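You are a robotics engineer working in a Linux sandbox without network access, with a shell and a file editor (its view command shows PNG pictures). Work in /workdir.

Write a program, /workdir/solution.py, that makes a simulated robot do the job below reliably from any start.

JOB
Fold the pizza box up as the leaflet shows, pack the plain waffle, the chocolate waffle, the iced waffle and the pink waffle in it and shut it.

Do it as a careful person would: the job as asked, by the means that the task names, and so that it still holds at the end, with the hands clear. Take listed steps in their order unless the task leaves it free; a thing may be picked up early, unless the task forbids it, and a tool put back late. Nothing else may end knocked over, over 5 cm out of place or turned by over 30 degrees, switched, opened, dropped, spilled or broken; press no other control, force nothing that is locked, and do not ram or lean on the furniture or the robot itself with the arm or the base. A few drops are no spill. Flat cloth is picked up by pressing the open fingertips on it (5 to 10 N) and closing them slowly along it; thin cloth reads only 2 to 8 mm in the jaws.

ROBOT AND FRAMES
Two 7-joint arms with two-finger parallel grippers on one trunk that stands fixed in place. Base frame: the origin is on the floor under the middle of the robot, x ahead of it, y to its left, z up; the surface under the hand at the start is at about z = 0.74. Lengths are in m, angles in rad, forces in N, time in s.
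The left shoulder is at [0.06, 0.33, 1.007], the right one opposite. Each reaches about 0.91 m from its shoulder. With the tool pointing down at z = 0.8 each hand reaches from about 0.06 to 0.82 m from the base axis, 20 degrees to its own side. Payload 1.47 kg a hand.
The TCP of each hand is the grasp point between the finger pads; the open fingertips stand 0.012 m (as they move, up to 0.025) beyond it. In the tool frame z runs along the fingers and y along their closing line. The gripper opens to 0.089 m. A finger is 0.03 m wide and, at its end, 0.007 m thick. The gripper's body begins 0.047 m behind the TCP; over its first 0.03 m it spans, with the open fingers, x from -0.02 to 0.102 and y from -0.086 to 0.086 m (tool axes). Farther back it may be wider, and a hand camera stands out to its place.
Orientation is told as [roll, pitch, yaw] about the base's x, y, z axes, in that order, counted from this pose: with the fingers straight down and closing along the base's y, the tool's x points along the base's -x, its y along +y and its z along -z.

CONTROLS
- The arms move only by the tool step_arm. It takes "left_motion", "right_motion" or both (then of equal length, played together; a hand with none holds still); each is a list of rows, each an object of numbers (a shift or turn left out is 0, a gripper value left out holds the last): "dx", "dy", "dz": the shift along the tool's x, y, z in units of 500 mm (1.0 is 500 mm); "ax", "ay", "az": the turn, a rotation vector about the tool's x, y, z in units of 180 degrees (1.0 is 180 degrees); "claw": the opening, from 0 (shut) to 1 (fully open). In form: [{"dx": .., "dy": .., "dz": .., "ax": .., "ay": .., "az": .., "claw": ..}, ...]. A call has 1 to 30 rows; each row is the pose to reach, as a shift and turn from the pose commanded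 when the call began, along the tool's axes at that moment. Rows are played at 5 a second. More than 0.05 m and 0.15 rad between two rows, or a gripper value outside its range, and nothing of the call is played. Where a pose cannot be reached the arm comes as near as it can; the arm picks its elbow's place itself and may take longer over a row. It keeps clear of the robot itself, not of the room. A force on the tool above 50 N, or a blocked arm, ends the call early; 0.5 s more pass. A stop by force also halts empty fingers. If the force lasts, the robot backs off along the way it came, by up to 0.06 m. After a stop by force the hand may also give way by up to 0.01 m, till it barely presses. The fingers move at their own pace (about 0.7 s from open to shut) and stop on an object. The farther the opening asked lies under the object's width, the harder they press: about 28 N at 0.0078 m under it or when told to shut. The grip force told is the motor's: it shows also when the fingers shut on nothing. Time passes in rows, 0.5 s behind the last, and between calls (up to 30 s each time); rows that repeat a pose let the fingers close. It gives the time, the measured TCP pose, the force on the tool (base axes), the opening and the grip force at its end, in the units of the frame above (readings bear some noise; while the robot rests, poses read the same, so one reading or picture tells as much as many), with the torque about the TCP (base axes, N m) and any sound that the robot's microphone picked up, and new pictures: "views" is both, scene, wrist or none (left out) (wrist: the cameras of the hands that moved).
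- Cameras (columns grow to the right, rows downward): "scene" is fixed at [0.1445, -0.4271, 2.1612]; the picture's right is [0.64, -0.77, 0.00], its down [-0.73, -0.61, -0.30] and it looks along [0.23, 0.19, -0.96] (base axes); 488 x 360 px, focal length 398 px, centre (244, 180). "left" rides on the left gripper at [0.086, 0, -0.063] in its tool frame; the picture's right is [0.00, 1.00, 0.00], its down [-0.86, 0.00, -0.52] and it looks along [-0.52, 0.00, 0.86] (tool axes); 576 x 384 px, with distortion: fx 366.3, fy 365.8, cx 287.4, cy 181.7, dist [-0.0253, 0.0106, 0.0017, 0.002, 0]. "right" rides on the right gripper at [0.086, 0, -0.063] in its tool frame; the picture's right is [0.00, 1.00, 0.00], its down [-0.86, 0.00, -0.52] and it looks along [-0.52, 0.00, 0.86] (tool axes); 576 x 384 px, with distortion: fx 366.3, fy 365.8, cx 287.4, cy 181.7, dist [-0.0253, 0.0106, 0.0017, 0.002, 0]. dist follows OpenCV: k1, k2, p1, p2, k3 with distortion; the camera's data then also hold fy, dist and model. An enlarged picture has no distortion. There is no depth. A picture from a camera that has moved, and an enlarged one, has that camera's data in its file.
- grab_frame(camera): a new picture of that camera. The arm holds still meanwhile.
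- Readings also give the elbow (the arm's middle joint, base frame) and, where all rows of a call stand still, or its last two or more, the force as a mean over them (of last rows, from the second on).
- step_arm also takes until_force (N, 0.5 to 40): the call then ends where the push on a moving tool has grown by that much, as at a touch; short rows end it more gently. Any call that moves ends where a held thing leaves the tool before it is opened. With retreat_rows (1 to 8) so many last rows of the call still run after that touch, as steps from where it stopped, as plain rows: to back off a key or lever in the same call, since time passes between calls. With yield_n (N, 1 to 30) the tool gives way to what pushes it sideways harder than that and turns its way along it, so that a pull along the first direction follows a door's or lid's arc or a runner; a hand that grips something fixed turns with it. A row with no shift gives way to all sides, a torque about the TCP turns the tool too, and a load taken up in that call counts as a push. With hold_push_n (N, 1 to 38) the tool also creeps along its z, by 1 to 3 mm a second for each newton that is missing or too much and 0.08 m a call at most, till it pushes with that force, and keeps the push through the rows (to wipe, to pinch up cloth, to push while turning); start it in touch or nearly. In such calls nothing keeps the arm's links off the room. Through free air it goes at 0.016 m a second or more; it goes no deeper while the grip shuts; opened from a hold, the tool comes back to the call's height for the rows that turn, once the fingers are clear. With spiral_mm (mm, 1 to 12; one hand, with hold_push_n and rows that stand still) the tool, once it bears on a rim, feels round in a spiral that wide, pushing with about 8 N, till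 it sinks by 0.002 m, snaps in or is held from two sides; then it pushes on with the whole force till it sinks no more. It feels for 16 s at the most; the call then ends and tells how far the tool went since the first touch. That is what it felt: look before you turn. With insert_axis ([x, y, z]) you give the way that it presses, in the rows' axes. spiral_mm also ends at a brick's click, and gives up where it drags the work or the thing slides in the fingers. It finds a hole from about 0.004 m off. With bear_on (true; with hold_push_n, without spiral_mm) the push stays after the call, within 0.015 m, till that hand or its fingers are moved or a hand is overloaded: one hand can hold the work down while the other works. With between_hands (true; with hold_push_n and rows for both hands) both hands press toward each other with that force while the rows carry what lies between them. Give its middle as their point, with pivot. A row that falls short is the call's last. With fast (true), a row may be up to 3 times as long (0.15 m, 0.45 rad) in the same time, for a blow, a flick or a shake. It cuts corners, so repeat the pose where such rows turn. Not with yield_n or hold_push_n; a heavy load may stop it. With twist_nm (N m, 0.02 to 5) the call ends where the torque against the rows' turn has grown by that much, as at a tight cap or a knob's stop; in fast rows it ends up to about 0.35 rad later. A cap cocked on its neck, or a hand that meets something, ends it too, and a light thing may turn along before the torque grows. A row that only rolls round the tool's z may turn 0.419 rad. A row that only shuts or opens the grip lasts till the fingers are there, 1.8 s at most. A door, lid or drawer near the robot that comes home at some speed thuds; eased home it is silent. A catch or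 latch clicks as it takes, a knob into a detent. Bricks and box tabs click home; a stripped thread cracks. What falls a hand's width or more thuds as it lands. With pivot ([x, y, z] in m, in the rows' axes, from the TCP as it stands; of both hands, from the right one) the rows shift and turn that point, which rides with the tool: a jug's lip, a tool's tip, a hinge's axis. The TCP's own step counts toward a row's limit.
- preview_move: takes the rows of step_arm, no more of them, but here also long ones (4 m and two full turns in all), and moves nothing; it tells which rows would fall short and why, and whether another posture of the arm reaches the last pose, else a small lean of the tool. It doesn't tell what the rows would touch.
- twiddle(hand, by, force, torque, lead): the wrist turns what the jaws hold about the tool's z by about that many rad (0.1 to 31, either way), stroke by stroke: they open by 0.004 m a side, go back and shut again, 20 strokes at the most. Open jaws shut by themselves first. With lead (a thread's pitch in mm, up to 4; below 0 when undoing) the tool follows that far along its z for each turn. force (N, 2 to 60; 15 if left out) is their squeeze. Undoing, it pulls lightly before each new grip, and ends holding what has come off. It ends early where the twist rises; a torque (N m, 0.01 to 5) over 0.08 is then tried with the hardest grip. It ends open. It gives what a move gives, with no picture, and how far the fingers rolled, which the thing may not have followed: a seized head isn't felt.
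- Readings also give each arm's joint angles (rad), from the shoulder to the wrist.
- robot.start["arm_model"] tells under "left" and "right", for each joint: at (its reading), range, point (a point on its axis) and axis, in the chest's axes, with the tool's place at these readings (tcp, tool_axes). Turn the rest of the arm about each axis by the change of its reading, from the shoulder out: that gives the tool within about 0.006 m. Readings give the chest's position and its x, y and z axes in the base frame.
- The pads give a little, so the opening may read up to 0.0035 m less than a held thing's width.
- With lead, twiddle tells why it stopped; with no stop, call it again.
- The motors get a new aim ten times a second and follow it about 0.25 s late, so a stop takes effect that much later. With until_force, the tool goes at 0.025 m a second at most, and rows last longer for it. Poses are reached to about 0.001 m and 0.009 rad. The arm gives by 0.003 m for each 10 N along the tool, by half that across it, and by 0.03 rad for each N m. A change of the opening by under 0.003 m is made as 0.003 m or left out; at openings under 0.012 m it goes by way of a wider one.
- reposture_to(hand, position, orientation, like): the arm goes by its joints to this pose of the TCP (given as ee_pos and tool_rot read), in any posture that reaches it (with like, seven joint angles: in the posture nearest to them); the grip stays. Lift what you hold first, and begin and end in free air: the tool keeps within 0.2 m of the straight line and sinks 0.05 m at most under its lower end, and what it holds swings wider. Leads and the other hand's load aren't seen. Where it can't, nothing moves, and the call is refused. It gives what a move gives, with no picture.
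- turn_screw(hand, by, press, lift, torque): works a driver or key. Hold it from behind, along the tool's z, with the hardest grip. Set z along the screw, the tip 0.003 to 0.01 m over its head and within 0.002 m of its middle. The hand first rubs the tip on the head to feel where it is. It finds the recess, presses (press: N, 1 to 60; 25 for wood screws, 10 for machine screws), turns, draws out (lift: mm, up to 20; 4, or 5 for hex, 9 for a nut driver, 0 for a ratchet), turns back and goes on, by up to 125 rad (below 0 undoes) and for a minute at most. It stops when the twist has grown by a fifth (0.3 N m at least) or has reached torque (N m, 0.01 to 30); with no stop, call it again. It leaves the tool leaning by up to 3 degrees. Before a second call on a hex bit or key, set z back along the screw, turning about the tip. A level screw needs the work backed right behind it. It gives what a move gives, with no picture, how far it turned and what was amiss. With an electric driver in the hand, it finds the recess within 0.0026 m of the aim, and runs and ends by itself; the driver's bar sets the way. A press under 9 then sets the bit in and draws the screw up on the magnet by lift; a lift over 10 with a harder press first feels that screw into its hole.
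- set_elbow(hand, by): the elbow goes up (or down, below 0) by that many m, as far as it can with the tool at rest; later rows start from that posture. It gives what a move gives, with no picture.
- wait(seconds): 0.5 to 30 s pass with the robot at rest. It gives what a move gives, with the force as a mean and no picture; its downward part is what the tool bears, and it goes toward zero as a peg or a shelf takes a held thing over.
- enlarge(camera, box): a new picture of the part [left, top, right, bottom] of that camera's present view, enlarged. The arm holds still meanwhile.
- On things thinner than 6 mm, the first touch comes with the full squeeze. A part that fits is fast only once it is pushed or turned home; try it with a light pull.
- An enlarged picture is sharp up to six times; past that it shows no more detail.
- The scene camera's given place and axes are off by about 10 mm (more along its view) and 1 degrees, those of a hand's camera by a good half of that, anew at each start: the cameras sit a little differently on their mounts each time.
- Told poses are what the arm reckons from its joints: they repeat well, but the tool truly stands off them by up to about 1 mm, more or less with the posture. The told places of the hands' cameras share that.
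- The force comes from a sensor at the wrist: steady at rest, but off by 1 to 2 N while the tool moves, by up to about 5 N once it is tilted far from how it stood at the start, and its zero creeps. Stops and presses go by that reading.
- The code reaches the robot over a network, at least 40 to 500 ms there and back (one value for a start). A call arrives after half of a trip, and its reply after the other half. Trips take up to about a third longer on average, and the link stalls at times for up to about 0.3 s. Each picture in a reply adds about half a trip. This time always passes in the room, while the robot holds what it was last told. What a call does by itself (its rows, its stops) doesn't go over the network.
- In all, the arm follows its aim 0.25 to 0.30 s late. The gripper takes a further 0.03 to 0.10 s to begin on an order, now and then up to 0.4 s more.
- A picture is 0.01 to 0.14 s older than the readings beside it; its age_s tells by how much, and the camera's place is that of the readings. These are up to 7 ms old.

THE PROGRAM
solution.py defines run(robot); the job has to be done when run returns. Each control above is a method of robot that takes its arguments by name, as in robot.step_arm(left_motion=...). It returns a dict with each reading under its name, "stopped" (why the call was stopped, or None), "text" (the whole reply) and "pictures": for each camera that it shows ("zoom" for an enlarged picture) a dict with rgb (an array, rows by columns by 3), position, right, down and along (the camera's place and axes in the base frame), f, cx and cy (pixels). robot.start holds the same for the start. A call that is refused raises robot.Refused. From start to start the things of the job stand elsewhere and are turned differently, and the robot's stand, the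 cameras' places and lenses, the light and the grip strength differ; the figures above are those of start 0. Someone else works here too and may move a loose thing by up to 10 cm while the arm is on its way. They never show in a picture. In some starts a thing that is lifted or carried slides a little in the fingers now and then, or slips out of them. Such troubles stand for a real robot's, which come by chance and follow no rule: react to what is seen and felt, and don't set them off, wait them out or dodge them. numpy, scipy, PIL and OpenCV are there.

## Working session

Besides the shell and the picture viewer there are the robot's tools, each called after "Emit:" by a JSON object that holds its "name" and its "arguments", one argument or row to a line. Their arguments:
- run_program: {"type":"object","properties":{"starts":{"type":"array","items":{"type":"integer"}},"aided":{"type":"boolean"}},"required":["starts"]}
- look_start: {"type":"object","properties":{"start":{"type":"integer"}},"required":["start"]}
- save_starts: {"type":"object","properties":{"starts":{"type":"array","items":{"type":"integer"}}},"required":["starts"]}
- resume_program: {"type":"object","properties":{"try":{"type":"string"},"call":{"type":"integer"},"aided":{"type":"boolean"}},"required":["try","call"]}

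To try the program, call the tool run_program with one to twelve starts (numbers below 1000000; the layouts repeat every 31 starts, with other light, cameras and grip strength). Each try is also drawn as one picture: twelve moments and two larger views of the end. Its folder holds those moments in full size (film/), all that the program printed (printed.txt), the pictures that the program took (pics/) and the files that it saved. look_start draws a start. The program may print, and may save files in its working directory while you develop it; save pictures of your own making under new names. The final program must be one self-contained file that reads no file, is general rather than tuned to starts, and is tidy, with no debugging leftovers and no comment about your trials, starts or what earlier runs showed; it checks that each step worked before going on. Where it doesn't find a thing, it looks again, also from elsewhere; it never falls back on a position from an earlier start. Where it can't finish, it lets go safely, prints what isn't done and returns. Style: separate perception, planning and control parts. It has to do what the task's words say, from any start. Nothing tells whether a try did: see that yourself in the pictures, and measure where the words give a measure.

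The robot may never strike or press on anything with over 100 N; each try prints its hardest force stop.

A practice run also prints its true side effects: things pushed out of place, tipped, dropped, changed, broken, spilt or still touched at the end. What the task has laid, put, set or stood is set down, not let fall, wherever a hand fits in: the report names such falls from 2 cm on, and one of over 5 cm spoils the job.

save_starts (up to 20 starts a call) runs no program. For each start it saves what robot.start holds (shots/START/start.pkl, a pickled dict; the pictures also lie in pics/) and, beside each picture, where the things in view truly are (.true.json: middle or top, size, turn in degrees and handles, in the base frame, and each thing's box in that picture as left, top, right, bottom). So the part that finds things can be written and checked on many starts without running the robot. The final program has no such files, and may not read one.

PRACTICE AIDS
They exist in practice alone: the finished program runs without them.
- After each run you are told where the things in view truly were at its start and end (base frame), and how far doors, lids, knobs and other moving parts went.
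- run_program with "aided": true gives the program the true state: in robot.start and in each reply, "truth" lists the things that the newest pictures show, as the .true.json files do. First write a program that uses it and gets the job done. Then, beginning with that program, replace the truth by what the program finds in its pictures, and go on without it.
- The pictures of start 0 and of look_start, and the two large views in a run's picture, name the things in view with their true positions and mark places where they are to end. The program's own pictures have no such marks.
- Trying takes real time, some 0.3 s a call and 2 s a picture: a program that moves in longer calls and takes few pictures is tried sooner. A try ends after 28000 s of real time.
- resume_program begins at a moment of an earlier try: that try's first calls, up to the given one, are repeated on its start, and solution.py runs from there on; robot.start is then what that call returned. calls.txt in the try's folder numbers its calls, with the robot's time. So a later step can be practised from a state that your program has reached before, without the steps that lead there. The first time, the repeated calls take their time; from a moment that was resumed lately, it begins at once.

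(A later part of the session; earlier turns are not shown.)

View /workdir/tmp/a.png

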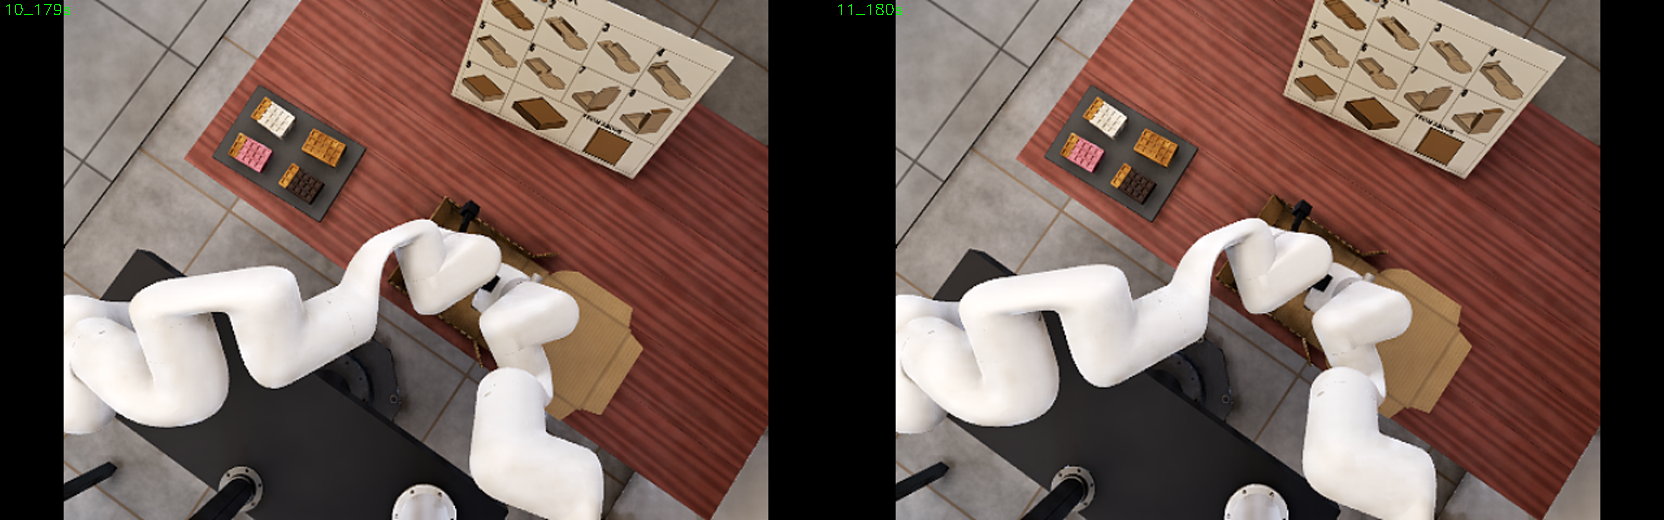

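```bash
cd /workdir && cat dev/base.py dev/kin.py dev/ctl.py
```

```text
import json
import numpy as np
from scipy.spatial.transform import Rotation as Rot

R0 = np.diag([-1.0, 1.0, -1.0])
def rx(a): return Rot.from_rotvec([a, 0, 0]).as_matrix()
def ry(a): return Rot.from_rotvec([0, a, 0]).as_matrix()
def rz(a): return Rot.from_rotvec([0, 0, a]).as_matrix()
def rvec(R): return Rot.from_matrix(R).as_rotvec()
def rmat(v): return Rot.from_rotvec(v).as_matrix()
def unit(v):
    v = np.asarray(v, float); return v / np.linalg.norm(v)
def rpy_to_R(r): return rz(r[2]) @ ry(r[1]) @ rx(r[0]) @ R0
def R_to_rpy(R): return Rot.from_matrix(R @ R0).as_euler('xyz')
D = np.pi / 180

class Rig:
    def __init__(s, robot):
        s.robot = robot; s.last = robot.start; s.cmd = {}; s.claw = {}; s.n = 0
        for h in ('left', 'right'):
            s.cmd[h] = s.pose(h); s.claw[h] = min(1, s.last[h + '_opening'] / 0.0887)
    def pose(s, h): return np.array(s.last[h + '_ee_pos']), rpy_to_R(s.last[h + '_tool_rot'])
    def force(s, h): return np.array(s.last.get(h + '_mean force', s.last[h + '_ft_force']))
    def path(s, h, wps, step=0.04, turn=0.13):
        p, R = s.cmd[h]; c = s.claw[h]; out = []
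        for w in wps:
            q = p if w[0] is None else np.array(w[0], float); S = R if w[1] is None else w[1]
            d = w[2] if len(w) > 2 and w[2] is not None else c
            v = rvec(R.T @ S)
            n = max(1, int(np.ceil(max(np.linalg.norm(q - p) / step, np.linalg.norm(v) / turn) - 1e-6)))
            for k in range(1, n + 1):
                t = k / n; out.append((p + (q - p) * t, R @ rmat(v * t), c + (d - c) * t))
            p, R, c = q, S, d
        return out
    def rows(s, h, poses):
        p, R = s.cmd[h]; out = []
        for q, S, c in poses:
            d = R.T @ (q - p) / 0.5; a = rvec(R.T @ S) / np.pi
            out.append(dict(dx=d[0], dy=d[1], dz=d[2], ax=a[0], ay=a[1], az=a[2], claw=float(np.clip(c, 0, 1))))
        return [{k: float(v) for k, v in r.items()} for r in out]
    def play(s, plans, views=None, **kw):
        n = max(len(v) for v in plans.values())
        plans = {h: v + [v[-1]] * (n - len(v)) for h, v in plans.items()}
        for i in range(0, n, 30):
            args = {h + '_motion': s.rows(h, v[i:i + 30]) for h, v in plans.items()}
            if views and i + 30 >= n: args['views'] = views
            r = s.last = s.robot.step_arm(**args, **kw); s.n += 1
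            for h, v in plans.items():
                e = v[i:i + 30][-1]; s.claw[h] = e[2]
                s.cmd[h] = s.pose(h) if r['stopped'] else (e[0], e[1])
            notes = [l for l in r['text'].split('\n') if not l.startswith(('time_s', 'left_', 'right_', 'chest', 'left joints', 'right joints'))]
            notes = [l for l in notes if 'changed by as much as was asked' not in l and not l.startswith('stops so far')]
            if notes: print('  note:', notes)
            for h in plans:
                if any(l.startswith(h + ' hand out of reach') for l in notes): s.cmd[h] = s.pose(h)
            if r['stopped']: break
        return r
    def go(s, step=0.04, turn=0.13, views=None, left=None, right=None, **kw):
        plans = {h: s.path(h, w, step, turn) for h, w in (('left', left), ('right', right)) if w}
        return s.play(plans, views, **kw)
    def show(s, tag=''):
        t = f'[{s.n}] {tag} t={s.last["time_s"]}'
        for h in ('left', 'right'):
            p, R = s.pose(h)
            t += f' | {h[0]} p={(p-[0,0,.74])*1000} e={(p-s.cmd[h][0])*1000} F={s.force(h)} o={s.last[h+"_opening"]}'
        print(t)
    def zoom(s, cam, pt, half):
        """enlarge round the base-frame point, half = half height in px"""
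        if cam == 'scene': c = s.robot.start['pictures']['scene'] if 'scene' in s.robot.start.get('pictures', {}) else s.scene; W, H = 488, 360
        else:
            p, R = s.pose(cam); W, H = 576, 384
            c = dict(position=p + R @ [0.086, 0, -0.063], right=R @ [0, 1, 0], down=R @ [-.856, 0, -.517], along=R @ [-.517, 0, .856], f=366, cx=287, cy=182)
        d = np.array(pt) - c['position']; z = d @ c['along']
        x = c['cx'] + c['f'] * (d @ c['right']) / z; y = c['cy'] + c['f'] * (d @ c['down']) / z
        hw = half * W / H
        x = np.clip(x, hw, W - hw); y = np.clip(y, half, H - half)
        r = s.robot.enlarge(camera=cam, box=[int(x - hw), int(y - half), int(x + hw), int(y + half)]); s.n += 1
        return r
def box_frame(truth):
    b = [t for t in truth if t['name'] == 'pizza box'][0]
    return np.array([b['centre'][0], b['centre'][1], 0.74]), rz((b['yaw'] - 180) * D)
def toolR(z, x):
    z = unit(z); x = unit(np.array(x, float) - z * (np.array(x, float) @ z)); return np.column_stack([x, np.cross(z, x), z])

TIP = 0.025
def angles(r):
    return {t['name'][10:]: t['now'] for t in r.get('truth', []) if 'now' in t}
def boxpose(r):
    return [(t['centre'], t['yaw'], t['tilt']) for t in r.get('truth', []) if t['name'] == 'pizza box']
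def tipz(op): return 0.0121 + np.sqrt(0.055 ** 2 - (op / 2 - 0.009) ** 2) - 0.042039
def pad(pt, R, side, op=0.0889):
    """TCP that puts the tip edge of the pad of the finger on tool-y side `side` at pt"""
    return np.array(pt) - R @ [0, side * op / 2, tipz(op)]
_log = open('log.txt', 'w')
_print = print
def print(*a):
    _print(*a, file=_log); _log.flush()
np.set_printoptions(precision=1, suppress=True, linewidth=200)
def corner(R, side, op=0.0889):
    """lowest corner of that pad's face, in tool axes"""
    return np.array([-0.015 * np.sign(R[2, 0]), side * op / 2, tipz(op) - 0.0015])
def corner(R, side, op=0.0889):
    s = -np.sign(R[2, 0]) if abs(R[2, 0]) > 0.02 else 0
    return np.array([0.0155 * s, side * op / 2, tipz(op) + 0.0003])
import pickle
_rec = []
_play = Rig.play
def _play2(s, plans, views=None, **kw):
    r = _play(s, plans, views, **kw)
    _rec.append({h: dict(q=r[h + '_joint angles'], cmd=s.cmd[h], pose=s.pose(h), F=s.force(h), T=r[h + '_ft_torque']) for h in ('left', 'right')})
    pickle.dump(_rec, open('rec.pkl', 'wb'))
    return r
Rig.play = _play2

class Chain:
    def __init__(s, start, hand):
        m = start['arm_model'][hand]
        A = np.array(start['chest axes']).T; c = np.array(start['chest position'])
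        s.q0 = np.array(m['at']); s.lo, s.hi = np.array(m['range']).T
        s.pt = np.array(m['point']) @ A.T + c
        s.ax = np.array([unit(a) for a in m['axis']]) @ A.T
        s.tcp = A @ m['tcp'] + c
        s.R = Rot.from_matrix(A @ np.array(m['tool_axes']).T).as_matrix()
        s.K = np.array([[[0, -a[2], a[1]], [a[2], 0, -a[0]], [-a[1], a[0], 0]] for a in s.ax]); s.K2 = s.K @ s.K
        s.side = 1 if hand == 'left' else -1
    def fk(s, q):
        d = q - s.q0
        Rs = np.eye(3) + np.sin(d)[:, None, None] * s.K + (1 - np.cos(d))[:, None, None] * s.K2
        R = np.eye(3); t = np.zeros(3); P = np.empty((7, 3)); A = np.empty((7, 3))
        for i in range(7):
            P[i] = R @ s.pt[i] + t; A[i] = R @ s.ax[i]
            R = R @ Rs[i]; t = P[i] - R @ s.pt[i]
        return R @ s.tcp + t, R @ s.R, P, A
    def ik(s, p, R, q, rest=None, iters=60, gain=0.2):
        q = np.array(q, float)
        for k in range(iters):
            x, S, P, A = s.fk(q)
            e = np.r_[p - x, 0.3 * rvec(R @ S.T)]
            J = np.vstack([np.cross(A, x - P).T, 0.3 * A.T])
            Ji = J.T @ np.linalg.inv(J @ J.T + 1e-4 * np.eye(6))
            dq = Ji @ e
            if rest is not None and k < iters - 8: dq += (np.eye(7) - Ji @ J) @ (rest - q) * gain
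            m = np.abs(dq).max()
            if m > 0.3: dq *= 0.3 / m
            q = np.clip(q + dq, s.lo + 0.02, s.hi - 0.02)
            if m < 1e-4: break
        return q, np.linalg.norm(e)

REST = np.array([0.5, 0.0, 0.0, 1.5, 0.0, 1.3, 0.0])
def solve(ch, p, R, q=None):
    best = None
    for q7 in (-2, 0, 2):
        for q1, q3 in ((0.5, 0), (0.0, 0.6)):
            seed = np.array([q1, 0.2, q3, 1.4, 0, 1.2, q7])
            rest = seed.copy(); rest[6] = 0
            qq, e = ch.ik(p, R, seed, None)
            cost = e * 1000 + abs(qq[2]) * 0.3 + abs(qq[4]) * 0.3 + max(0, abs(qq[6]) - 2.5) * 3
            if best is None or cost < best[0]: best = (cost, qq, e)
    return best[1], best[2]
def posture(g, h, p, R, q=None):
    if not hasattr(g, 'chain'): g.chain = {k: Chain(g.robot.start, k) for k in ('left', 'right')}
    if q is None: q, e = solve(g.chain[h], p, R)
    r = g.last = g.robot.reposture_to(hand=h, position=[float(x) for x in p], orientation=[float(x) for x in R_to_rpy(R)], like=[float(x) for x in q]); g.n += 1
    g.cmd[h] = (np.array(p), R)
    print('  posture', h, np.round(q, 2), r[h + '_joint angles'], r['stopped'])
    return r

JOINT_GIVE = np.array([1.0, 0.86, 1.09, 1.29, 1.7, 1.2, 1.2]) * 1e-3
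ZERO = np.zeros(3)
class Stop(Exception): pass
class Way:
    """tool point `off` (tool axes) at `p`, tool turned R, opening claw, force F on the tool at that point"""
    def __init__(s, p, R, off=ZERO, claw=0.0, F=ZERO):
        s.p, s.R, s.off, s.claw, s.F = np.array(p, float), R, np.array(off, float), claw, np.array(F, float)
    def but(s, **kw):
        d = dict(p=s.p, R=s.R, off=s.off, claw=s.claw, F=s.F); d.update(kw); return Way(**d)
    def up(s, dz): return s.but(p=s.p + [0, 0, dz], F=ZERO)
    def about(s, off): return s.but(p=s.p + s.R @ (np.array(off) - s.off), off=off)
    @property
    def tcp(s): return s.p - s.R @ s.off
def blend(a, b, t):
    a = a.about(b.off)
    return Way(a.p + (b.p - a.p) * t, a.R @ rmat(rvec(a.R.T @ b.R) * t), b.off, a.claw + (b.claw - a.claw) * t, a.F + (b.F - a.F) * t)
class Ctl(Rig):
    def __init__(s, robot):
        super().__init__(robot)
        s.chain = {k: Chain(robot.start, k) for k in ('left', 'right')}
        s.way = {h: Way(*s.cmd[h], claw=s.claw[h]) for h in s.cmd}
    def joints(s, h): return np.array(s.last[h + '_joint angles'])
    def command(s, h, w):
        p = w.tcp
        if not w.F.any(): return p, w.R, w.claw
        q, _ = s.chain[h].ik(p, w.R, s.joints(h), iters=6)
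        x, _, P, A = s.chain[h].fk(q)
        J = np.vstack([np.cross(A, x - P).T, A.T]); T = np.cross(w.R @ w.off, w.F)
        e = J @ (JOINT_GIVE * (J.T @ np.r_[w.F, T]))
        z = w.R[:, 2]
        e[:3] += 2e-4 * w.F + 1e-4 * z * (z @ w.F); e[3:] += 0.029 * T
        return p - e[:3], rmat(-e[3:]) @ w.R, w.claw
    def move(s, step=0.04, turn=0.13, push=6.0, rest=0, views=None, left=None, right=None, **kw):
        ways = {h: (w if isinstance(w, list) else [w]) for h, w in (('left', left), ('right', right)) if w is not None}
        n = max(map(len, ways.values())); plans = {h: [] for h in ways}
        for i in range(n):
            legs = {h: (s.way[h], w[min(i, len(w) - 1)]) for h, w in ways.items()}
            m = max(max(np.linalg.norm(b.tcp - a.tcp) / step, np.linalg.norm(rvec(a.R.T @ b.R)) / turn, np.linalg.norm(b.F - a.F) / push) for a, b in legs.values())
            m = max(1, int(np.ceil(m - 1e-6)))
            for h, (a, b) in legs.items():
                plans[h] += [s.command(h, blend(a, b, (k + 1) / m)) for k in range(m)]; s.way[h] = b
        for h in plans: plans[h] += [plans[h][-1]] * rest
        r = s.play(plans, views, **kw)
        if (r['stopped'] and not kw) or 'out of reach' in r['text']: raise Stop()
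        if r['stopped']:
            for h in s.way: s.cmd[h] = s.pose(h); s.way[h] = Way(*s.cmd[h], claw=s.claw[h])
        return r
    def point(s, h, off=None):
        p, R = s.pose(h); return p + R @ (s.way[h].off if off is None else off)
    def jump(s, h, w, q=None):
        posture(s, h, w.tcp, w.R, q); s.way[h] = w.but(claw=s.claw[h])
def low(R, op=0.0):
    """lowest corner/edge of the closed fingertip in tool axes"""
    sx = -np.sign(R[2, 0]) * (abs(R[2, 0]) > 0.02); sy = -np.sign(R[2, 1]) * (abs(R[2, 1]) > 0.02)
    return np.array([0.0155 * sx, 0.007 * sy, 0.0253])
```

```bash
cd /workdir && cat dev/steps.py dev/main.py dev/tail.py b.sh last.sh; ls runs | tail -10
```

```text
SHOULDER = {'left': np.array([0.06, 0.33]), 'right': np.array([0.06, -0.33])}
UP = np.array([0, 0, 1.0]); U = np.array([1.0, 0, 0]); V = np.array([0, 1.0, 0])
def wrap(a): return (a + np.pi) % (2 * np.pi) - np.pi
def bearing(h, p): return np.arctan2(p[1] - SHOULDER[h][1], p[0] - SHOULDER[h][0])
def split(h, w):
    c = np.cross(-UP, w.R[:, 2]); n = np.linalg.norm(c)
    lean = c / max(n, 1e-9) * np.arctan2(n, -w.R[2, 2])
    x = rmat(-lean) @ w.R[:, 0]
    return lean, wrap(np.arctan2(x[1], x[0]) - bearing(h, w.tcp))
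def transit(g, h, w, safe=0.74 + 0.13, **kw):
    a = g.way[h].about(ZERO).but(F=ZERO); b = w.about(ZERO).but(F=ZERO)
    a1 = a.but(p=np.r_[a.p[:2], max(a.p[2], safe)]); b1 = b.but(p=np.r_[b.p[:2], max(b.p[2], safe)])
    (la, ra), (lb, rb) = split(h, a1), split(h, b1)
    roll = g.joints(h)[6] * (1 if h == 'left' else -1); ra = wrap(ra - roll) + roll
    n = int(np.ceil(max(abs(rb - ra) / 0.5, np.linalg.norm(b1.p - a1.p) / 0.16, 1))); ways = [a1]
    for k in range(1, n + 1):
        t = k / n; p = a1.p + (b1.p - a1.p) * t; az = bearing(h, p) + ra + (rb - ra) * t
        ways.append(Way(p, rmat(la + (lb - la) * t) @ toolR(-UP, [np.cos(az), np.sin(az), 0]), claw=a.claw + (b.claw - a.claw) * t))
    return g.move(**{h: ways + [w]}, **kw)
class Box:
    def __init__(s, o, B): s.o, s.B = np.array(o), B
    def at(s, *p): return s.o + s.B @ np.array(p[0] if len(p) == 1 else p, float) / 1000
    def of(s, p): return s.B.T @ (p - s.o) * 1000
    def tool(s, z, x): return s.B @ toolR(z, x)
def look(g):
    r = g.robot.grab_frame(camera='scene'); return Box(*box_frame(r['truth']))
SHORT = {'left side': 'LS', 'right side': 'RS', 'left front ear': 'LF', 'right front ear': 'RF', 'left back ear': 'LB', 'right back ear': 'RB', 'front wall': 'FW', 'wall top': 'WT', 'inner wall': 'IW', 'back wall': 'BW', 'lid': 'LID', 'left lid wing': 'LW', 'right lid wing': 'RW', 'lid flap': 'FL'}
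def rep(g, box, tag, h=None, r=None):
    r = r or g.robot.grab_frame(camera='scene'); a = angles(r)
    t = ' '.join(f'{v}={a[k]:.0f}' for k, v in SHORT.items() if k in a and abs(a[k]) > 0.6)
    bp = [(np.round(box.of(np.array(c))).tolist(), round(y - 180 - np.arctan2(box.B[1, 0], box.B[0, 0]) / D), tl) for c, y, tl in boxpose(r)]
    print(tag, f't={g.last["time_s"]}', *([box.of(g.point(h)), box.B.T @ g.force(h)] if h else []), t, *bp)
OTHER = {'left': 'right', 'right': 'left'}
def hold(g, box, h, u, v, press=25, lean=(0, 0.45), z=3):
    s = 1 if h == 'left' else -1
    R = box.tool([-lean[0], -s * lean[1], -1], [0, s, 0])
    w = Way(box.at(u, v, z), R, low(R))
    transit(g, h, w.up(0.006))
    g.move(**{h: [w, w.but(F=UP * press)]}, step=0.004)
    return w.but(F=UP * press)
def unhold(g, h):
    w = g.way[h]; g.move(**{h: [w.but(F=ZERO), w.up(0.01)]}, step=0.005); g.move(**{h: w.up(0.10)})
def against(g, h, grip, ways, share=0.65, **kw):
    return g.move(**{h: ways, OTHER[h]: [grip.but(F=grip.F - share * w.F * [1, 1, 0]) for w in ways]}, **kw)
class Panel:
    """a panel hinged on the table: point of the hinge, outward direction, width, yield moment"""
    def __init__(s, box, hinge, out, width, moment, cam):
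        s.box, s.h, s.d, s.L, s.M = box, np.array([*hinge, 1.5]), np.array(out, float), width, moment
        s.R = box.tool(-UP - 0.017 * s.d, cam)
        s.off = np.array([-0.0155 * np.sign(s.d @ cam), 0, 0.0253])
    def way(s, out, z, f_out=0, f_z=0):
        p = s.h + s.d * out; p[2] = z
        return Way(s.box.at(p), s.R, s.off, 0, s.box.B @ (s.d * f_out + UP * f_z))
    def arc(s, a, r, side, N=0, T=0):
        c, n = np.cos(a * D), np.sin(a * D)
        return s.way(r * c + side * n, 1.5 + r * n - side * c, N * c + T * n, N * n - T * c)
def lift(g, h, grip, P, N=20, top=45):
    transit(g, h, P.way(P.L + 6, 4))
    against(g, h, grip, [P.way(P.L + 6, 0), P.way(P.L + 6, 0, 0, 3), P.way(P.L, 0, 2, 3), P.way(P.L, 0, N / 2, 3), P.way(P.L, 0.3, N, 2)], step=0.004, push=3, rest=1)
    Ty = P.M / P.L * 1000
    against(g, h, grip, [P.arc(a, P.L, 1.2, N, Ty * min(a / 18, 1)) for a in (4, 10, 18, 27, 36, 45) if a <= top], step=0.003, push=3, rest=1)
    rep(g, P.box, 'lifted', h)
    w = P.arc(top, P.L, 1.2)
    against(g, h, grip, [P.way(P.L + 6, P.L * np.sin(top * D))], step=0.005)
def sweep(g, h, grip, P, top=140):
    transit(g, h, P.way(P.L + 6, 3), safe=0)
    ways = [P.way(P.L - 2, 3)]
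    for a in (30, 45, 60, 75):
        c, n = np.cos(a * D), np.sin(a * D)
        ways.append(P.way(P.L * c + 1.5 * n, max(3, P.L * (n - 0.3)), 0.8 * P.M / P.L * 1000))
    def on(a, load=1):
        r = P.L * np.interp(a, [90, 120], [0.68, 0.88])
        return P.arc(a, r, 1.5, 0, load * np.interp(a, [135, 140, 146, 155], [0.2, 0.4, 0.8, 1.1]) / r * 1000)
    ways += [on(a) for a in (90, 105, 120, 135, 140, 146, 155, top) if a <= top]
    against(g, h, grip, ways, step=0.006, rest=2)
    rep(g, P.box, 'swept', h)
    against(g, h, grip, [on(a, 0) for a in (140, 120, 105, 90)] + [P.way(P.L * 0.8, 33)], step=0.012)
    rep(g, P.box, 'left', h)
def sides(g, box, top=154):
    g.jump('right', Way(box.at(100, -120, 160), box.tool(-UP, U)))
    grip = hold(g, box, 'left', 25, 45, 35, lean=(0, 0.5))
    for s in (1, -1):
        lift(g, 'right', grip, Panel(box, (s * 101.5, 45), s * U, 48.3, 0.33, U))
        sweep(g, 'right', grip, Panel(box, (s * 101.5, -35), s * U, 48.3, 0.33, U), 166)
    g.move(right=g.way['right'].up(0.1)); unhold(g, 'left')
def ear(g, box, h, grip, su, sv, top=150, z=22, lean=14):
    R = box.tool(-UP, U); hinge = np.array([su * (101.5 + (z + 10) * np.tan(lean * D)), sv * 103, z])
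    def at(a, r=38, gap=0):
        d = sv * V * np.cos(a * D) - su * U * np.sin(a * D); n = su * U * np.cos(a * D) + sv * V * np.sin(a * D)
        c = np.array([15.5 * np.clip(n[0] * 3, -1, 1), 8 * np.clip(n[1] * 3, -1, 1), 0])
        return Way(box.at(hinge + d * r + n * (1.5 + gap) + c), R, [0, 0, 0.0253])
    transit(g, h, at(-45, gap=14), safe=0.74 + 0.07)
    for part in (np.arange(-45, 91, 15), np.linspace(105, top, 4)):
        against(g, h, grip, [at(a) for a in part], step=0.008, rest=2); rep(g, box, f'ear {part[-1]}', h)
    g.move(**{h: [at(a) for a in np.linspace(top, 60, 5)[1:]]}, step=0.015)
    g.move(**{h: g.way[h].up(0.08)}); rep(g, box, 'ear left', h)
def front_ears(g, box):
    transit(g, 'left', Way(box.at(0, 220, 130), box.tool(-UP, U)))
    grip = hold(g, box, 'right', 0, -70, 25)
    for su in (1, -1):
        ear(g, box, 'left', grip, su, 1, top=168, lean=3)
        P = Panel(box, (su * 101.5, 70), su * U, 48.3, 0.33, U)
        transit(g, 'left', P.way(25, 30), safe=0.74 + 0.07)
        g.move(left=[P.arc(96, 30, 1.5), P.arc(96, 30, 1.5)], step=0.006); g.move(left=[P.way(25, 30), P.way(25, 70)]); rep(g, box, 'nudged')
    unhold(g, 'right')
def e2(a): return np.array([np.cos(a * D), np.sin(a * D)])
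def inner_wall(t1, beta, r):
    """(v, z) of the inner wall's outer face, r from its crease"""
    t2 = np.interp(beta, [0, 60, 110, 180], [0, 10, 20, 90])
    return np.array([106.6, 1.5]) + 48.1 * e2(t1) + 6.7 * e2(t1 + t2) + r * e2(t1 + beta) + 1.5 * e2(t1 + beta - 90)
def front_lift(g, box):
    grip = hold(g, box, 'right', 0, -20, 35)
    P = Panel(box, (0, 158), V, 48, 0.33, V); h = 'left'; N = 18
    transit(g, h, P.way(P.L + 6, 4))
    against(g, h, grip, [P.way(P.L + 6, 0), P.way(P.L + 6, 0, 0, 3), P.way(P.L, 0, 2, 3), P.way(P.L, 0, N / 2, 3), P.way(P.L, 0.3, N, 2)], step=0.004, push=3, rest=1); rep(g, box, 'pre', h)
    for part in ((4, 10, 18), (27, 36), (48, 60)):
        against(g, h, grip, [P.arc(a, P.L, 1.2, N, 6.9 * min(a / 36, 1)) for a in part], step=0.003, push=3, rest=1); rep(g, box, 'lift', h)
    against(g, h, grip, [P.way(P.L + 6, 42)], step=0.005); rep(g, box, 'off', h)
    unhold(g, 'right'); print('CALL', g.n)
def jaw(box, u, vz, lean, op, edge=0, F=(0, 0), cam=U, tilt=0):
    """the -v finger's pad edge (edge=0) or back edge at (u, v, z)"""
    R = box.tool([-np.tan(tilt * D), -np.tan(lean * D), -1], cam); s = -np.sign(R[:, 1] @ box.B[:, 1])
    return Way(box.at(u, *vz), R, [0, s * (op / 2 + edge) / 1000, tipz(op / 1000) + 0.0003], op / 88.8, box.B @ [0, F[0], F[1]])
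def roller(box, t1, beta, r, lean, N=0, T=0, u=0, t2=None):
    t2 = np.interp(beta, [0, 60, 140, 180], [0, 10, 20, 80]) if t2 is None else t2
    d, n, e = e2(t1 + beta), e2(t1 + beta - 90), e2(-lean)
    p = np.array([106.6, 1.5]) + 48.1 * e2(t1) + 6.7 * e2(t1 + t2) + r * d + n * (1.5 + 6.3 * abs(e @ n))
    return Way(box.at(u, *p), box.tool([0, -np.tan(lean * D), -1], U), [0, 0, 0.0253], 0, box.B @ np.r_[0, N * n + T * d])
def front_roll(g, box):
    h = 'left'; grip = hold(g, box, 'right', 0, -60, 25)
    W = lambda vz, lean, edge, F=(0, 0), tilt=0: jaw(box, 0, vz, lean, 0, edge, F, U, tilt)
    transit(g, h, W((215, 7), 25, 6), safe=0)
    ways = []
    for t1, beta, lean in ((0, 22, 25), (8, 38, 25), (18, 46, 25), (30, 50, 25)):
        p = inner_wall(t1, beta, 45) - 12 * e2(max(t1 + beta, 90 - lean + 7)); p[1] = max(p[1], 7)
        ways.append(W(p, lean, 6, (2 * (t1 > 0), -1.5 * (t1 > 0))))
    against(g, h, grip, ways, step=0.005, rest=1); rep(g, box, 'A', h)
    for a in ((48, 60, 32, 18, 5, 2), (68, 68, 31, 10, 5, 2), (78, 80, 30, 5, 7, 3), (82, 100, 31, 0, 8, 2), (84, 120, 33, -5, 9), (86, 140, 34, -10, 9), (88, 160, 35, -15, 9), (90, 172, 36, -18, 9), (90, 180, 36, -18, 12)):
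        against(g, h, grip, [roller(box, *a)], step=0.004, rest=2); rep(g, box, f'B {a[:2]}', h)
    print('CALL', g.n)
    g.move(left=g.way['left'], right=g.way['right'], views='both')
def holdway(box, h, u, v, press=25, lean=(0, 0.45), z=3):
    s = 1 if h == 'left' else -1
    R = box.tool([-lean[0], -s * lean[1], -1], [0, s, 0])
    return Way(box.at(u, v, z), R, low(R), F=UP * press)
def adopt(g, h, w):
    g.way[h] = w; g.cmd[h] = g.command(h, w)[:2]; g.claw[h] = w.claw
def wall(t1, t2, t3, r, side=0):
    return np.array([106.6, 1.5]) + 48.1 * e2(t1) + 6.7 * e2(t1 + t2) + r * e2(t1 + t2 + t3) + side * e2(t1 + t2 + t3 - 90)
def front(g, box):
    h = 'left'; grip = hold(g, box, 'right', 0, -50, 30); HALF = 6.3
    def W(p, edge, F=(0, 0), lean=1):
        return Way(box.at(0, *p), box.tool([0, -np.tan(lean * D), -1], U), [0, -edge * HALF / 1000, 0.0253], 0, box.B @ [0, F[0], F[1]])
    def go(ways, tag, step=0.005, share=0.65):
        r = against(g, h, grip, ways, share=share, step=step, push=3, rest=1); rep(g, box, f'{tag} {box.B.T @ g.force("right")}', h); return r
    transit(g, h, W((212, 4), -1))
    go([W((212, 0), -1), W((212, 0), -1, (0, 3)), W((206, 0), -1, (2, 3)), W((206, 0), -1, (9, 3)), W((206, 0.3), -1, (18, 2))], 'pre', 0.004)
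    def lifted(b):
        t2 = min(b / 2, 14 - max(b - 28, 0) * 0.15)
        return W(wall(0, t2, b - t2, 44.6, 1.2), -1, 18 * e2(b) + 6.6 * min(b / 30, 1) * e2(b - 90))
    go([lifted(b) for b in (4, 10, 18, 28, 38, 48, 58)], 'lift', 0.003)
    go([W((208, 34), -1), W((212, 7), -1, lean=25)], 'off', 0.008)
    ways = []
    for t1, t2, t3 in ((0, 0, 22), (8, 5, 31), (18, 7, 36), (30, 7, 38)):
        p = wall(t1, t2, t3, 45, 1.5) - 12 * e2(max(t1 + t2 + t3, 72)); p[1] = max(p[1], 7)
        ways.append(W(p, -1, (2.5 * (t1 > 0), -1.5 * (t1 > 0)), 25))
    go(ways, 'A')
    def on(t1, t2, t3, r, N, lean):
        n = e2(t1 + t2 + t3 - 90)
        return W(wall(t1, t2, t3, r, 1.5 + HALF * abs(n @ e2(-lean))), 0, N * n, lean)
    go([on(48, 8, 38, 25, 4, 20), on(70, 8, 38, 18, 4, 12), on(91, 10, 38, 12, 7, 5)], 'up', 0.007)
    go([on(91, 18, 42, 11, 17, 3), on(91, 35, 42, 12, 16, 0)], 'roll', 0.003)
    go([on(91, 50, 40, 16, 13, 0), on(91, 70, 38, 22, 11, -3)], 'roll', 0.004)
    go([on(91, 90, 38, 27, 9, -8), on(91, 110, 40, 31, 9, -12)], 'roll', 0.004)
    print('CALL', g.n)
    for t2, t3, N in ((113, 45, 9), (100, 68, 12), (90, 89, 15), (90, 89, 21), (90, 89, 27)):
        r = go([on(91, t2, t3, 35, N, -18)], 'home', 0.003, 0.5)
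        if 'click' in r['text']: break
    go([on(91, 90, 89, 35, 0, -18), W((80, 25), 0, lean=-15), W((60, 70), 0)], 'free', 0.01)

def run(robot):
    g = Ctl(robot); box = Box([0.503, -0.113, 0.74], np.eye(3))
    front(g, box)

_run = run
def run(robot):
    try: _run(robot)
    except Exception as e:
        import traceback; print(traceback.format_exc()[-900:])
#!/bin/bash
cd /workdir; ./mk.sh dev/base.py dev/kin.py dev/ctl.py dev/steps.py dev/main.py dev/tail.py
#!/bin/bash
cd /workdir; R=$(ls -d runs/* | tail -1); echo $R $(date +%T); cut -c1-${1:-300} $R/log.txt; tail -5 $R/printed.txt | cut -c1-300
031_start21
032_start10
032_start12
032_start20
032_start30
033_start21
034_start21
035_start21
036_start21
037_start21
```

View /workdir/start0/pics/000_scene.png

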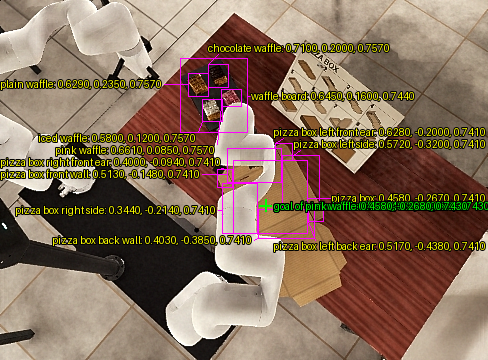

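```bash
cd /workdir && ls tmp | head -80; cat runs/037_start21/log.txt | cut -c1-250; cat runs/033_start21/log.txt | cut -c1-250 | tail -40
```

```text
a.png
b.png
fitc.py
geo.py
k1.py
m0.png
m1.png
m2.png
mont.py
ortho.py
tile.py
pre [ -0.8 -11.   29.2] t=148.6 [ -1.  205.3  -0.3] [-1.  19.2  0.2] LS=90 RS=90 LF=88 RF=89 LB=-41 RB=-41 ([0.0, 0.0, 1.0], -360, 0)
lift [ 0.6 -8.6 27.9] t=153.8 [ -0.9 181.3  40.6] [-0.2 10.6 11. ] LS=90 RS=90 LF=88 RF=89 LB=-41 RB=-41 WT=13 IW=49 ([0.0, 0.0, 1.0], 0, 0)
off [ 1.1  0.2 26.9] t=157.7 [ -0.3 211.3   7.3] [-0.6  0.3  0. ] LS=90 RS=90 LF=88 RF=89 LB=-41 RB=-41 WT=2 IW=22 ([0.0, 0.0, 1.0], 0, 0)
A [ 0.3 -1.7 27.5] t=162.7 [  0.  161.2  63.5] [-0.7  2.1 -0.8] LS=90 RS=90 LF=88 RF=89 LB=-41 RB=-41 FW=34 WT=10 IW=38 ([0.0, 0.0, 1.0], 0, 0)
up [ 0.4 -1.6 27.5] t=166.7 [-0.8 94.9 70. ] [0.6 1.  5.1] LS=90 RS=90 LF=89 RF=89 LB=-41 RB=-41 FW=79 WT=15 IW=55 ([0.0, 0.0, 1.0], 0, 0)
roll [ 0.3 -1.6 27.3] t=169.4 [-2.4 89.6 55.6] [1.5 1.2 5.8] LS=90 RS=90 LF=89 RF=89 LB=-41 RB=-41 FW=80 WT=15 IW=86 ([0.0, 0.0, 1.0], 0, 0)
roll [ 0.7  3.  28.1] t=171.8 [-2.1 79.9 44.6] [-0.5 -0.1  6.2] LS=90 RS=90 LF=90 RF=90 LB=-41 RB=-41 FW=90 WT=15 IW=104 ([0.0, 0.0, 1.0], 0, 0)
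roll [ 0.8  5.9 27.8] t=174.8 [ 0.4 80.8 24.4] [-0.8 -4.2  6.9] LS=90 RS=90 LF=90 RF=90 LB=-41 RB=-41 FW=90 WT=14 IW=137 ([0.0, 0.0, 1.0], 0, 0)
CALL 11
home [ 0.1  4.3 28.2] t=176.8 [ 0.5 81.5 21. ] [-0.7 -6.6  9.3] LS=90 RS=90 LF=90 RF=90 LB=-41 RB=-41 FW=90 WT=15 IW=138 ([0.0, 0.0, 1.0], 0, 0)
home [ 0.8  6.3 27.7] t=178.5 [ 0.4 82.1 20.4] [  0.4 -13.9   8.5] LS=90 RS=90 LF=90 RF=90 LB=-41 RB=-41 FW=91 WT=18 IW=138 ([0.0, 0.0, 1.0], 0, 0)
  note: ['stopped in row 4 (right hand): the force on the tool passed its limit at 50 N (the readings are from after the stop); the commanded pose is now the measured one']
solution.py", line 410, in run
    try: _run(robot)
         ~~~~^^^^^^^
  File "solution.py", line 406, in run
    front(g, box)
    ~~~~~^^^^^^^^
  File "solution.py", line 400, in front
    r = go([on(91, t2, t3, 35, N, -18)], 'home', 0.003, 0.5)
  File "solution.py", line 378, in go
    r = against(g, h, grip, ways, share=share, step=step, push=3, rest=1); rep(g, box, f'{tag} {box.B.T @ g.force("right")}', h); return r
  File "solution.py", line 267, in against
    return g.move(**{h: ways, OTHER[h]: [grip.but(F=grip.F - share * w.F * [1, 1, 0]) for w in ways]}, **kw)
           ~~~~~~^^^^^^^^^^^^^^^^^^^^^^^^^^^^^^^^^^^^^^^^^^^^^^^^^^^^^^^^^^^^^^^^^^^^^^^^^^^^^^^^^^^^^^^^^^^
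  File "solution.py", line 211, in move
    if (r['stopped'] and not kw) or 'out of reach' in r['text']: raise Stop()
                                                                 ^^^^^^^^^^^^
<run_path>.Stop

  posture right [ 0.2  0.3 -0.   1.8  0.   1.   0.2] [0.23, 0.339, -0.061, 1.803, 0.028, 1.004, 0.155] None
lifted t=28.2 [135.4  44.6  34.2] [18.6 -0.3 10.4] LS=46 ([0.0, 0.0, 1.0], 0, 0)
swept t=39.9 [ 60.8 -35.3  15.2] [ 6.6 -1.7 27.8] LS=162 LF=-79 LB=-79 ([0.0, 0.0, 1.0], 0, 0)
left t=43.6 [139.9 -35.3  33.6] [0.3 0.  0.4] LS=89 LF=-41 LB=-41 ([0.0, 0.0, 1.0], 0, 0)
lifted t=55.8 [-133.8   44.6   34.2] [-13.9  -0.4   6.4] LS=89 RS=47 LF=-41 LB=-41 ([0.0, 0.0, 1.0], 0, 0)
swept t=67.4 [-61.7 -35.4  14.3] [-12.2  -3.   30.5] LS=89 RS=162 LF=-41 RF=-79 LB=-41 RB=-79 ([1.0, 0.0, 1.0], -360, 0)
left t=71.2 [-139.7  -35.1   33. ] [0.1 0.  0.3] LS=89 RS=90 LF=-41 RF=-41 LB=-41 RB=-41 ([1.0, 0.0, 1.0], -360, 0)
CALL 23
ear 90 t=96.8 [ 65.2 112.5  22.4] [0.1 0.8 0.3] LS=90 RS=90 LF=101 RF=-41 LB=-41 RB=-41 ([1.0, 0.0, 1.0], -360, 0)
ear 168.0 t=100.0 [78.1 71.3 22.7] [-0.5  0.2  0.1] LS=82 RS=90 LF=165 LB=-41 RB=-41 ([1.0, 0.0, 1.0], -360, 0)
ear left t=104.8 [ 86.4 130.8 101.5] [ 0.   0.6 -0.5] LS=82 RS=90 LF=88 LB=-41 RB=-41 ([1.0, 0.0, 1.0], -360, 0)
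nudged t=111.0 LS=90 RS=90 LF=88 LB=-41 RB=-41 ([0.0, 0.0, 1.0], -360, 0)
ear 90 t=119.6 [-64.6 112.8  22. ] [-0.   0.9 -0.2] LS=90 RS=90 LF=88 RF=100 LB=-41 RB=-41 ([0.0, 0.0, 1.0], -360, 0)
ear 168.0 t=122.8 [-78.1  71.1  22.2] [0.7 0.4 0.2] LS=90 RS=83 LF=88 RF=166 LB=-41 RB=-41 ([0.0, 0.0, 1.0], -360, 0)
ear left t=127.5 [-86.3 131.  101.5] [ 0.   0.2 -0.4] LS=90 RS=83 LF=88 RF=89 LB=-41 RB=-41 ([0.0, 0.0, 1.0], -360, 0)
nudged t=133.1 LS=90 RS=90 LF=88 RF=89 LB=-41 RB=-41 ([1.0, 0.0, 1.0], -360, 0)
CALL 44
pre t=150.2 [  0.1 206.4  -0.3] [-0.3 20.8  0.7] LS=90 RS=90 LF=88 RF=89 LB=-41 RB=-41 ([0.0, 0.0, 1.0], -360, 0)
lift t=153.0 [  0.1 204.   15.5] [-1.2 20.4  3.3] LS=90 RS=90 LF=88 RF=89 LB=-41 RB=-41 WT=9 IW=9 ([0.0, 0.0, 1.0], -360, 0)
lift t=155.6 [  0.1 195.3  31.6] [-2.2 19.3 10.5] LS=90 RS=90 LF=88 RF=89 LB=-41 RB=-41 WT=14 IW=27 ([0.0, 0.0, 1.0], -360, 0)
lift t=158.6 [  0.3 176.5  44.1] [ 1.   8.8 13.3] LS=90 RS=90 LF=88 RF=89 LB=-41 RB=-41 WT=8 IW=63 ([0.0, 0.0, 1.0], -360, 0)
off t=160.9 [ -0.3 211.9  41.6] [ 0.1  0.3 -0.3] LS=90 RS=90 LF=88 RF=89 LB=-41 RB=-41 IW=30 ([0.0, 0.0, 1.0], -360, 0)
CALL 54
A t=179.6 [  0.1 159.   63.4] [-0.7  1.9 -1. ] LS=90 RS=90 LF=88 RF=89 LB=-41 RB=-41 FW=30 WT=8 IW=50 ([0.0, 0.0, 1.0], 0, 0)
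B (48, 60) t=183.0 [ -1.2 136.3  73.9] [ 0.5  2.2 -0.4] LS=90 RS=90 LF=88 RF=89 LB=-41 RB=-41 FW=48 WT=9 IW=54 ([0.0, 0.0, 1.0], 0, 0)
B (68, 68) t=186.4 [ -1.7 106.   75.5] [0.  1.6 2.4] LS=90 RS=90 LF=88 RF=89 LB=-41 RB=-41 FW=69 WT=10 IW=57 ([0.0, 0.0, 1.0], 0, 0)
B (78, 80) t=189.2 [-1.6 90.8 65.6] [-0.7  1.   3.7] LS=90 RS=90 LF=89 RF=89 LB=-41 RB=-41 FW=76 WT=12 IW=73 ([0.0, 0.0, 1.0], 0, 0)
B (82, 100) t=191.8 [-1.6 82.8 52.4] [-1.1  0.8  5.1] LS=90 RS=90 LF=89 RF=89 LB=-41 RB=-41 FW=82 WT=12 IW=94 ([0.0, 0.0, 1.0], 0, 0)
B (84, 120) t=193.9 [-0.8 81.7 42. ] [-0.5  0.1  4.7] LS=90 RS=90 LF=89 RF=89 LB=-41 RB=-41 FW=85 WT=11 IW=114 ([0.0, 0.0, 1.0], 0, 0)
B (86, 140) t=196.2 [-0.4 82.7 34.9] [-0.9 -2.8  8.5] LS=90 RS=90 LF=89 RF=89 LB=-41 RB=-41 FW=87 WT=11 IW=127 ([0.0, 0.0, 1.0], 0, 0)
B (88, 160) t=198.3 [ 0.1 83.5 27.7] [-2.2 -7.  10.1] LS=90 RS=90 LF=90 RF=90 LB=-41 RB=-41 FW=90 WT=11 IW=139 ([0.0, 0.0, 1.0], 0, 0)
B (90, 172) t=200.3 [ 0.7 84.2 26.1] [ -2.6 -10.5  14.8] LS=90 RS=90 LF=90 RF=90 LB=-41 RB=-41 FW=91 WT=14 IW=139 ([0.0, 0.0, 1.0], 0, 0)
B (90, 180) t=202.3 [ 0.9 84.4 25.5] [ -1.3 -17.6  15. ] LS=90 RS=90 LF=90 RF=90 LB=-41 RB=-41 FW=91 WT=16 IW=139 ([0.0, 0.0, 1.0], 0, 0)
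CALL 67
```

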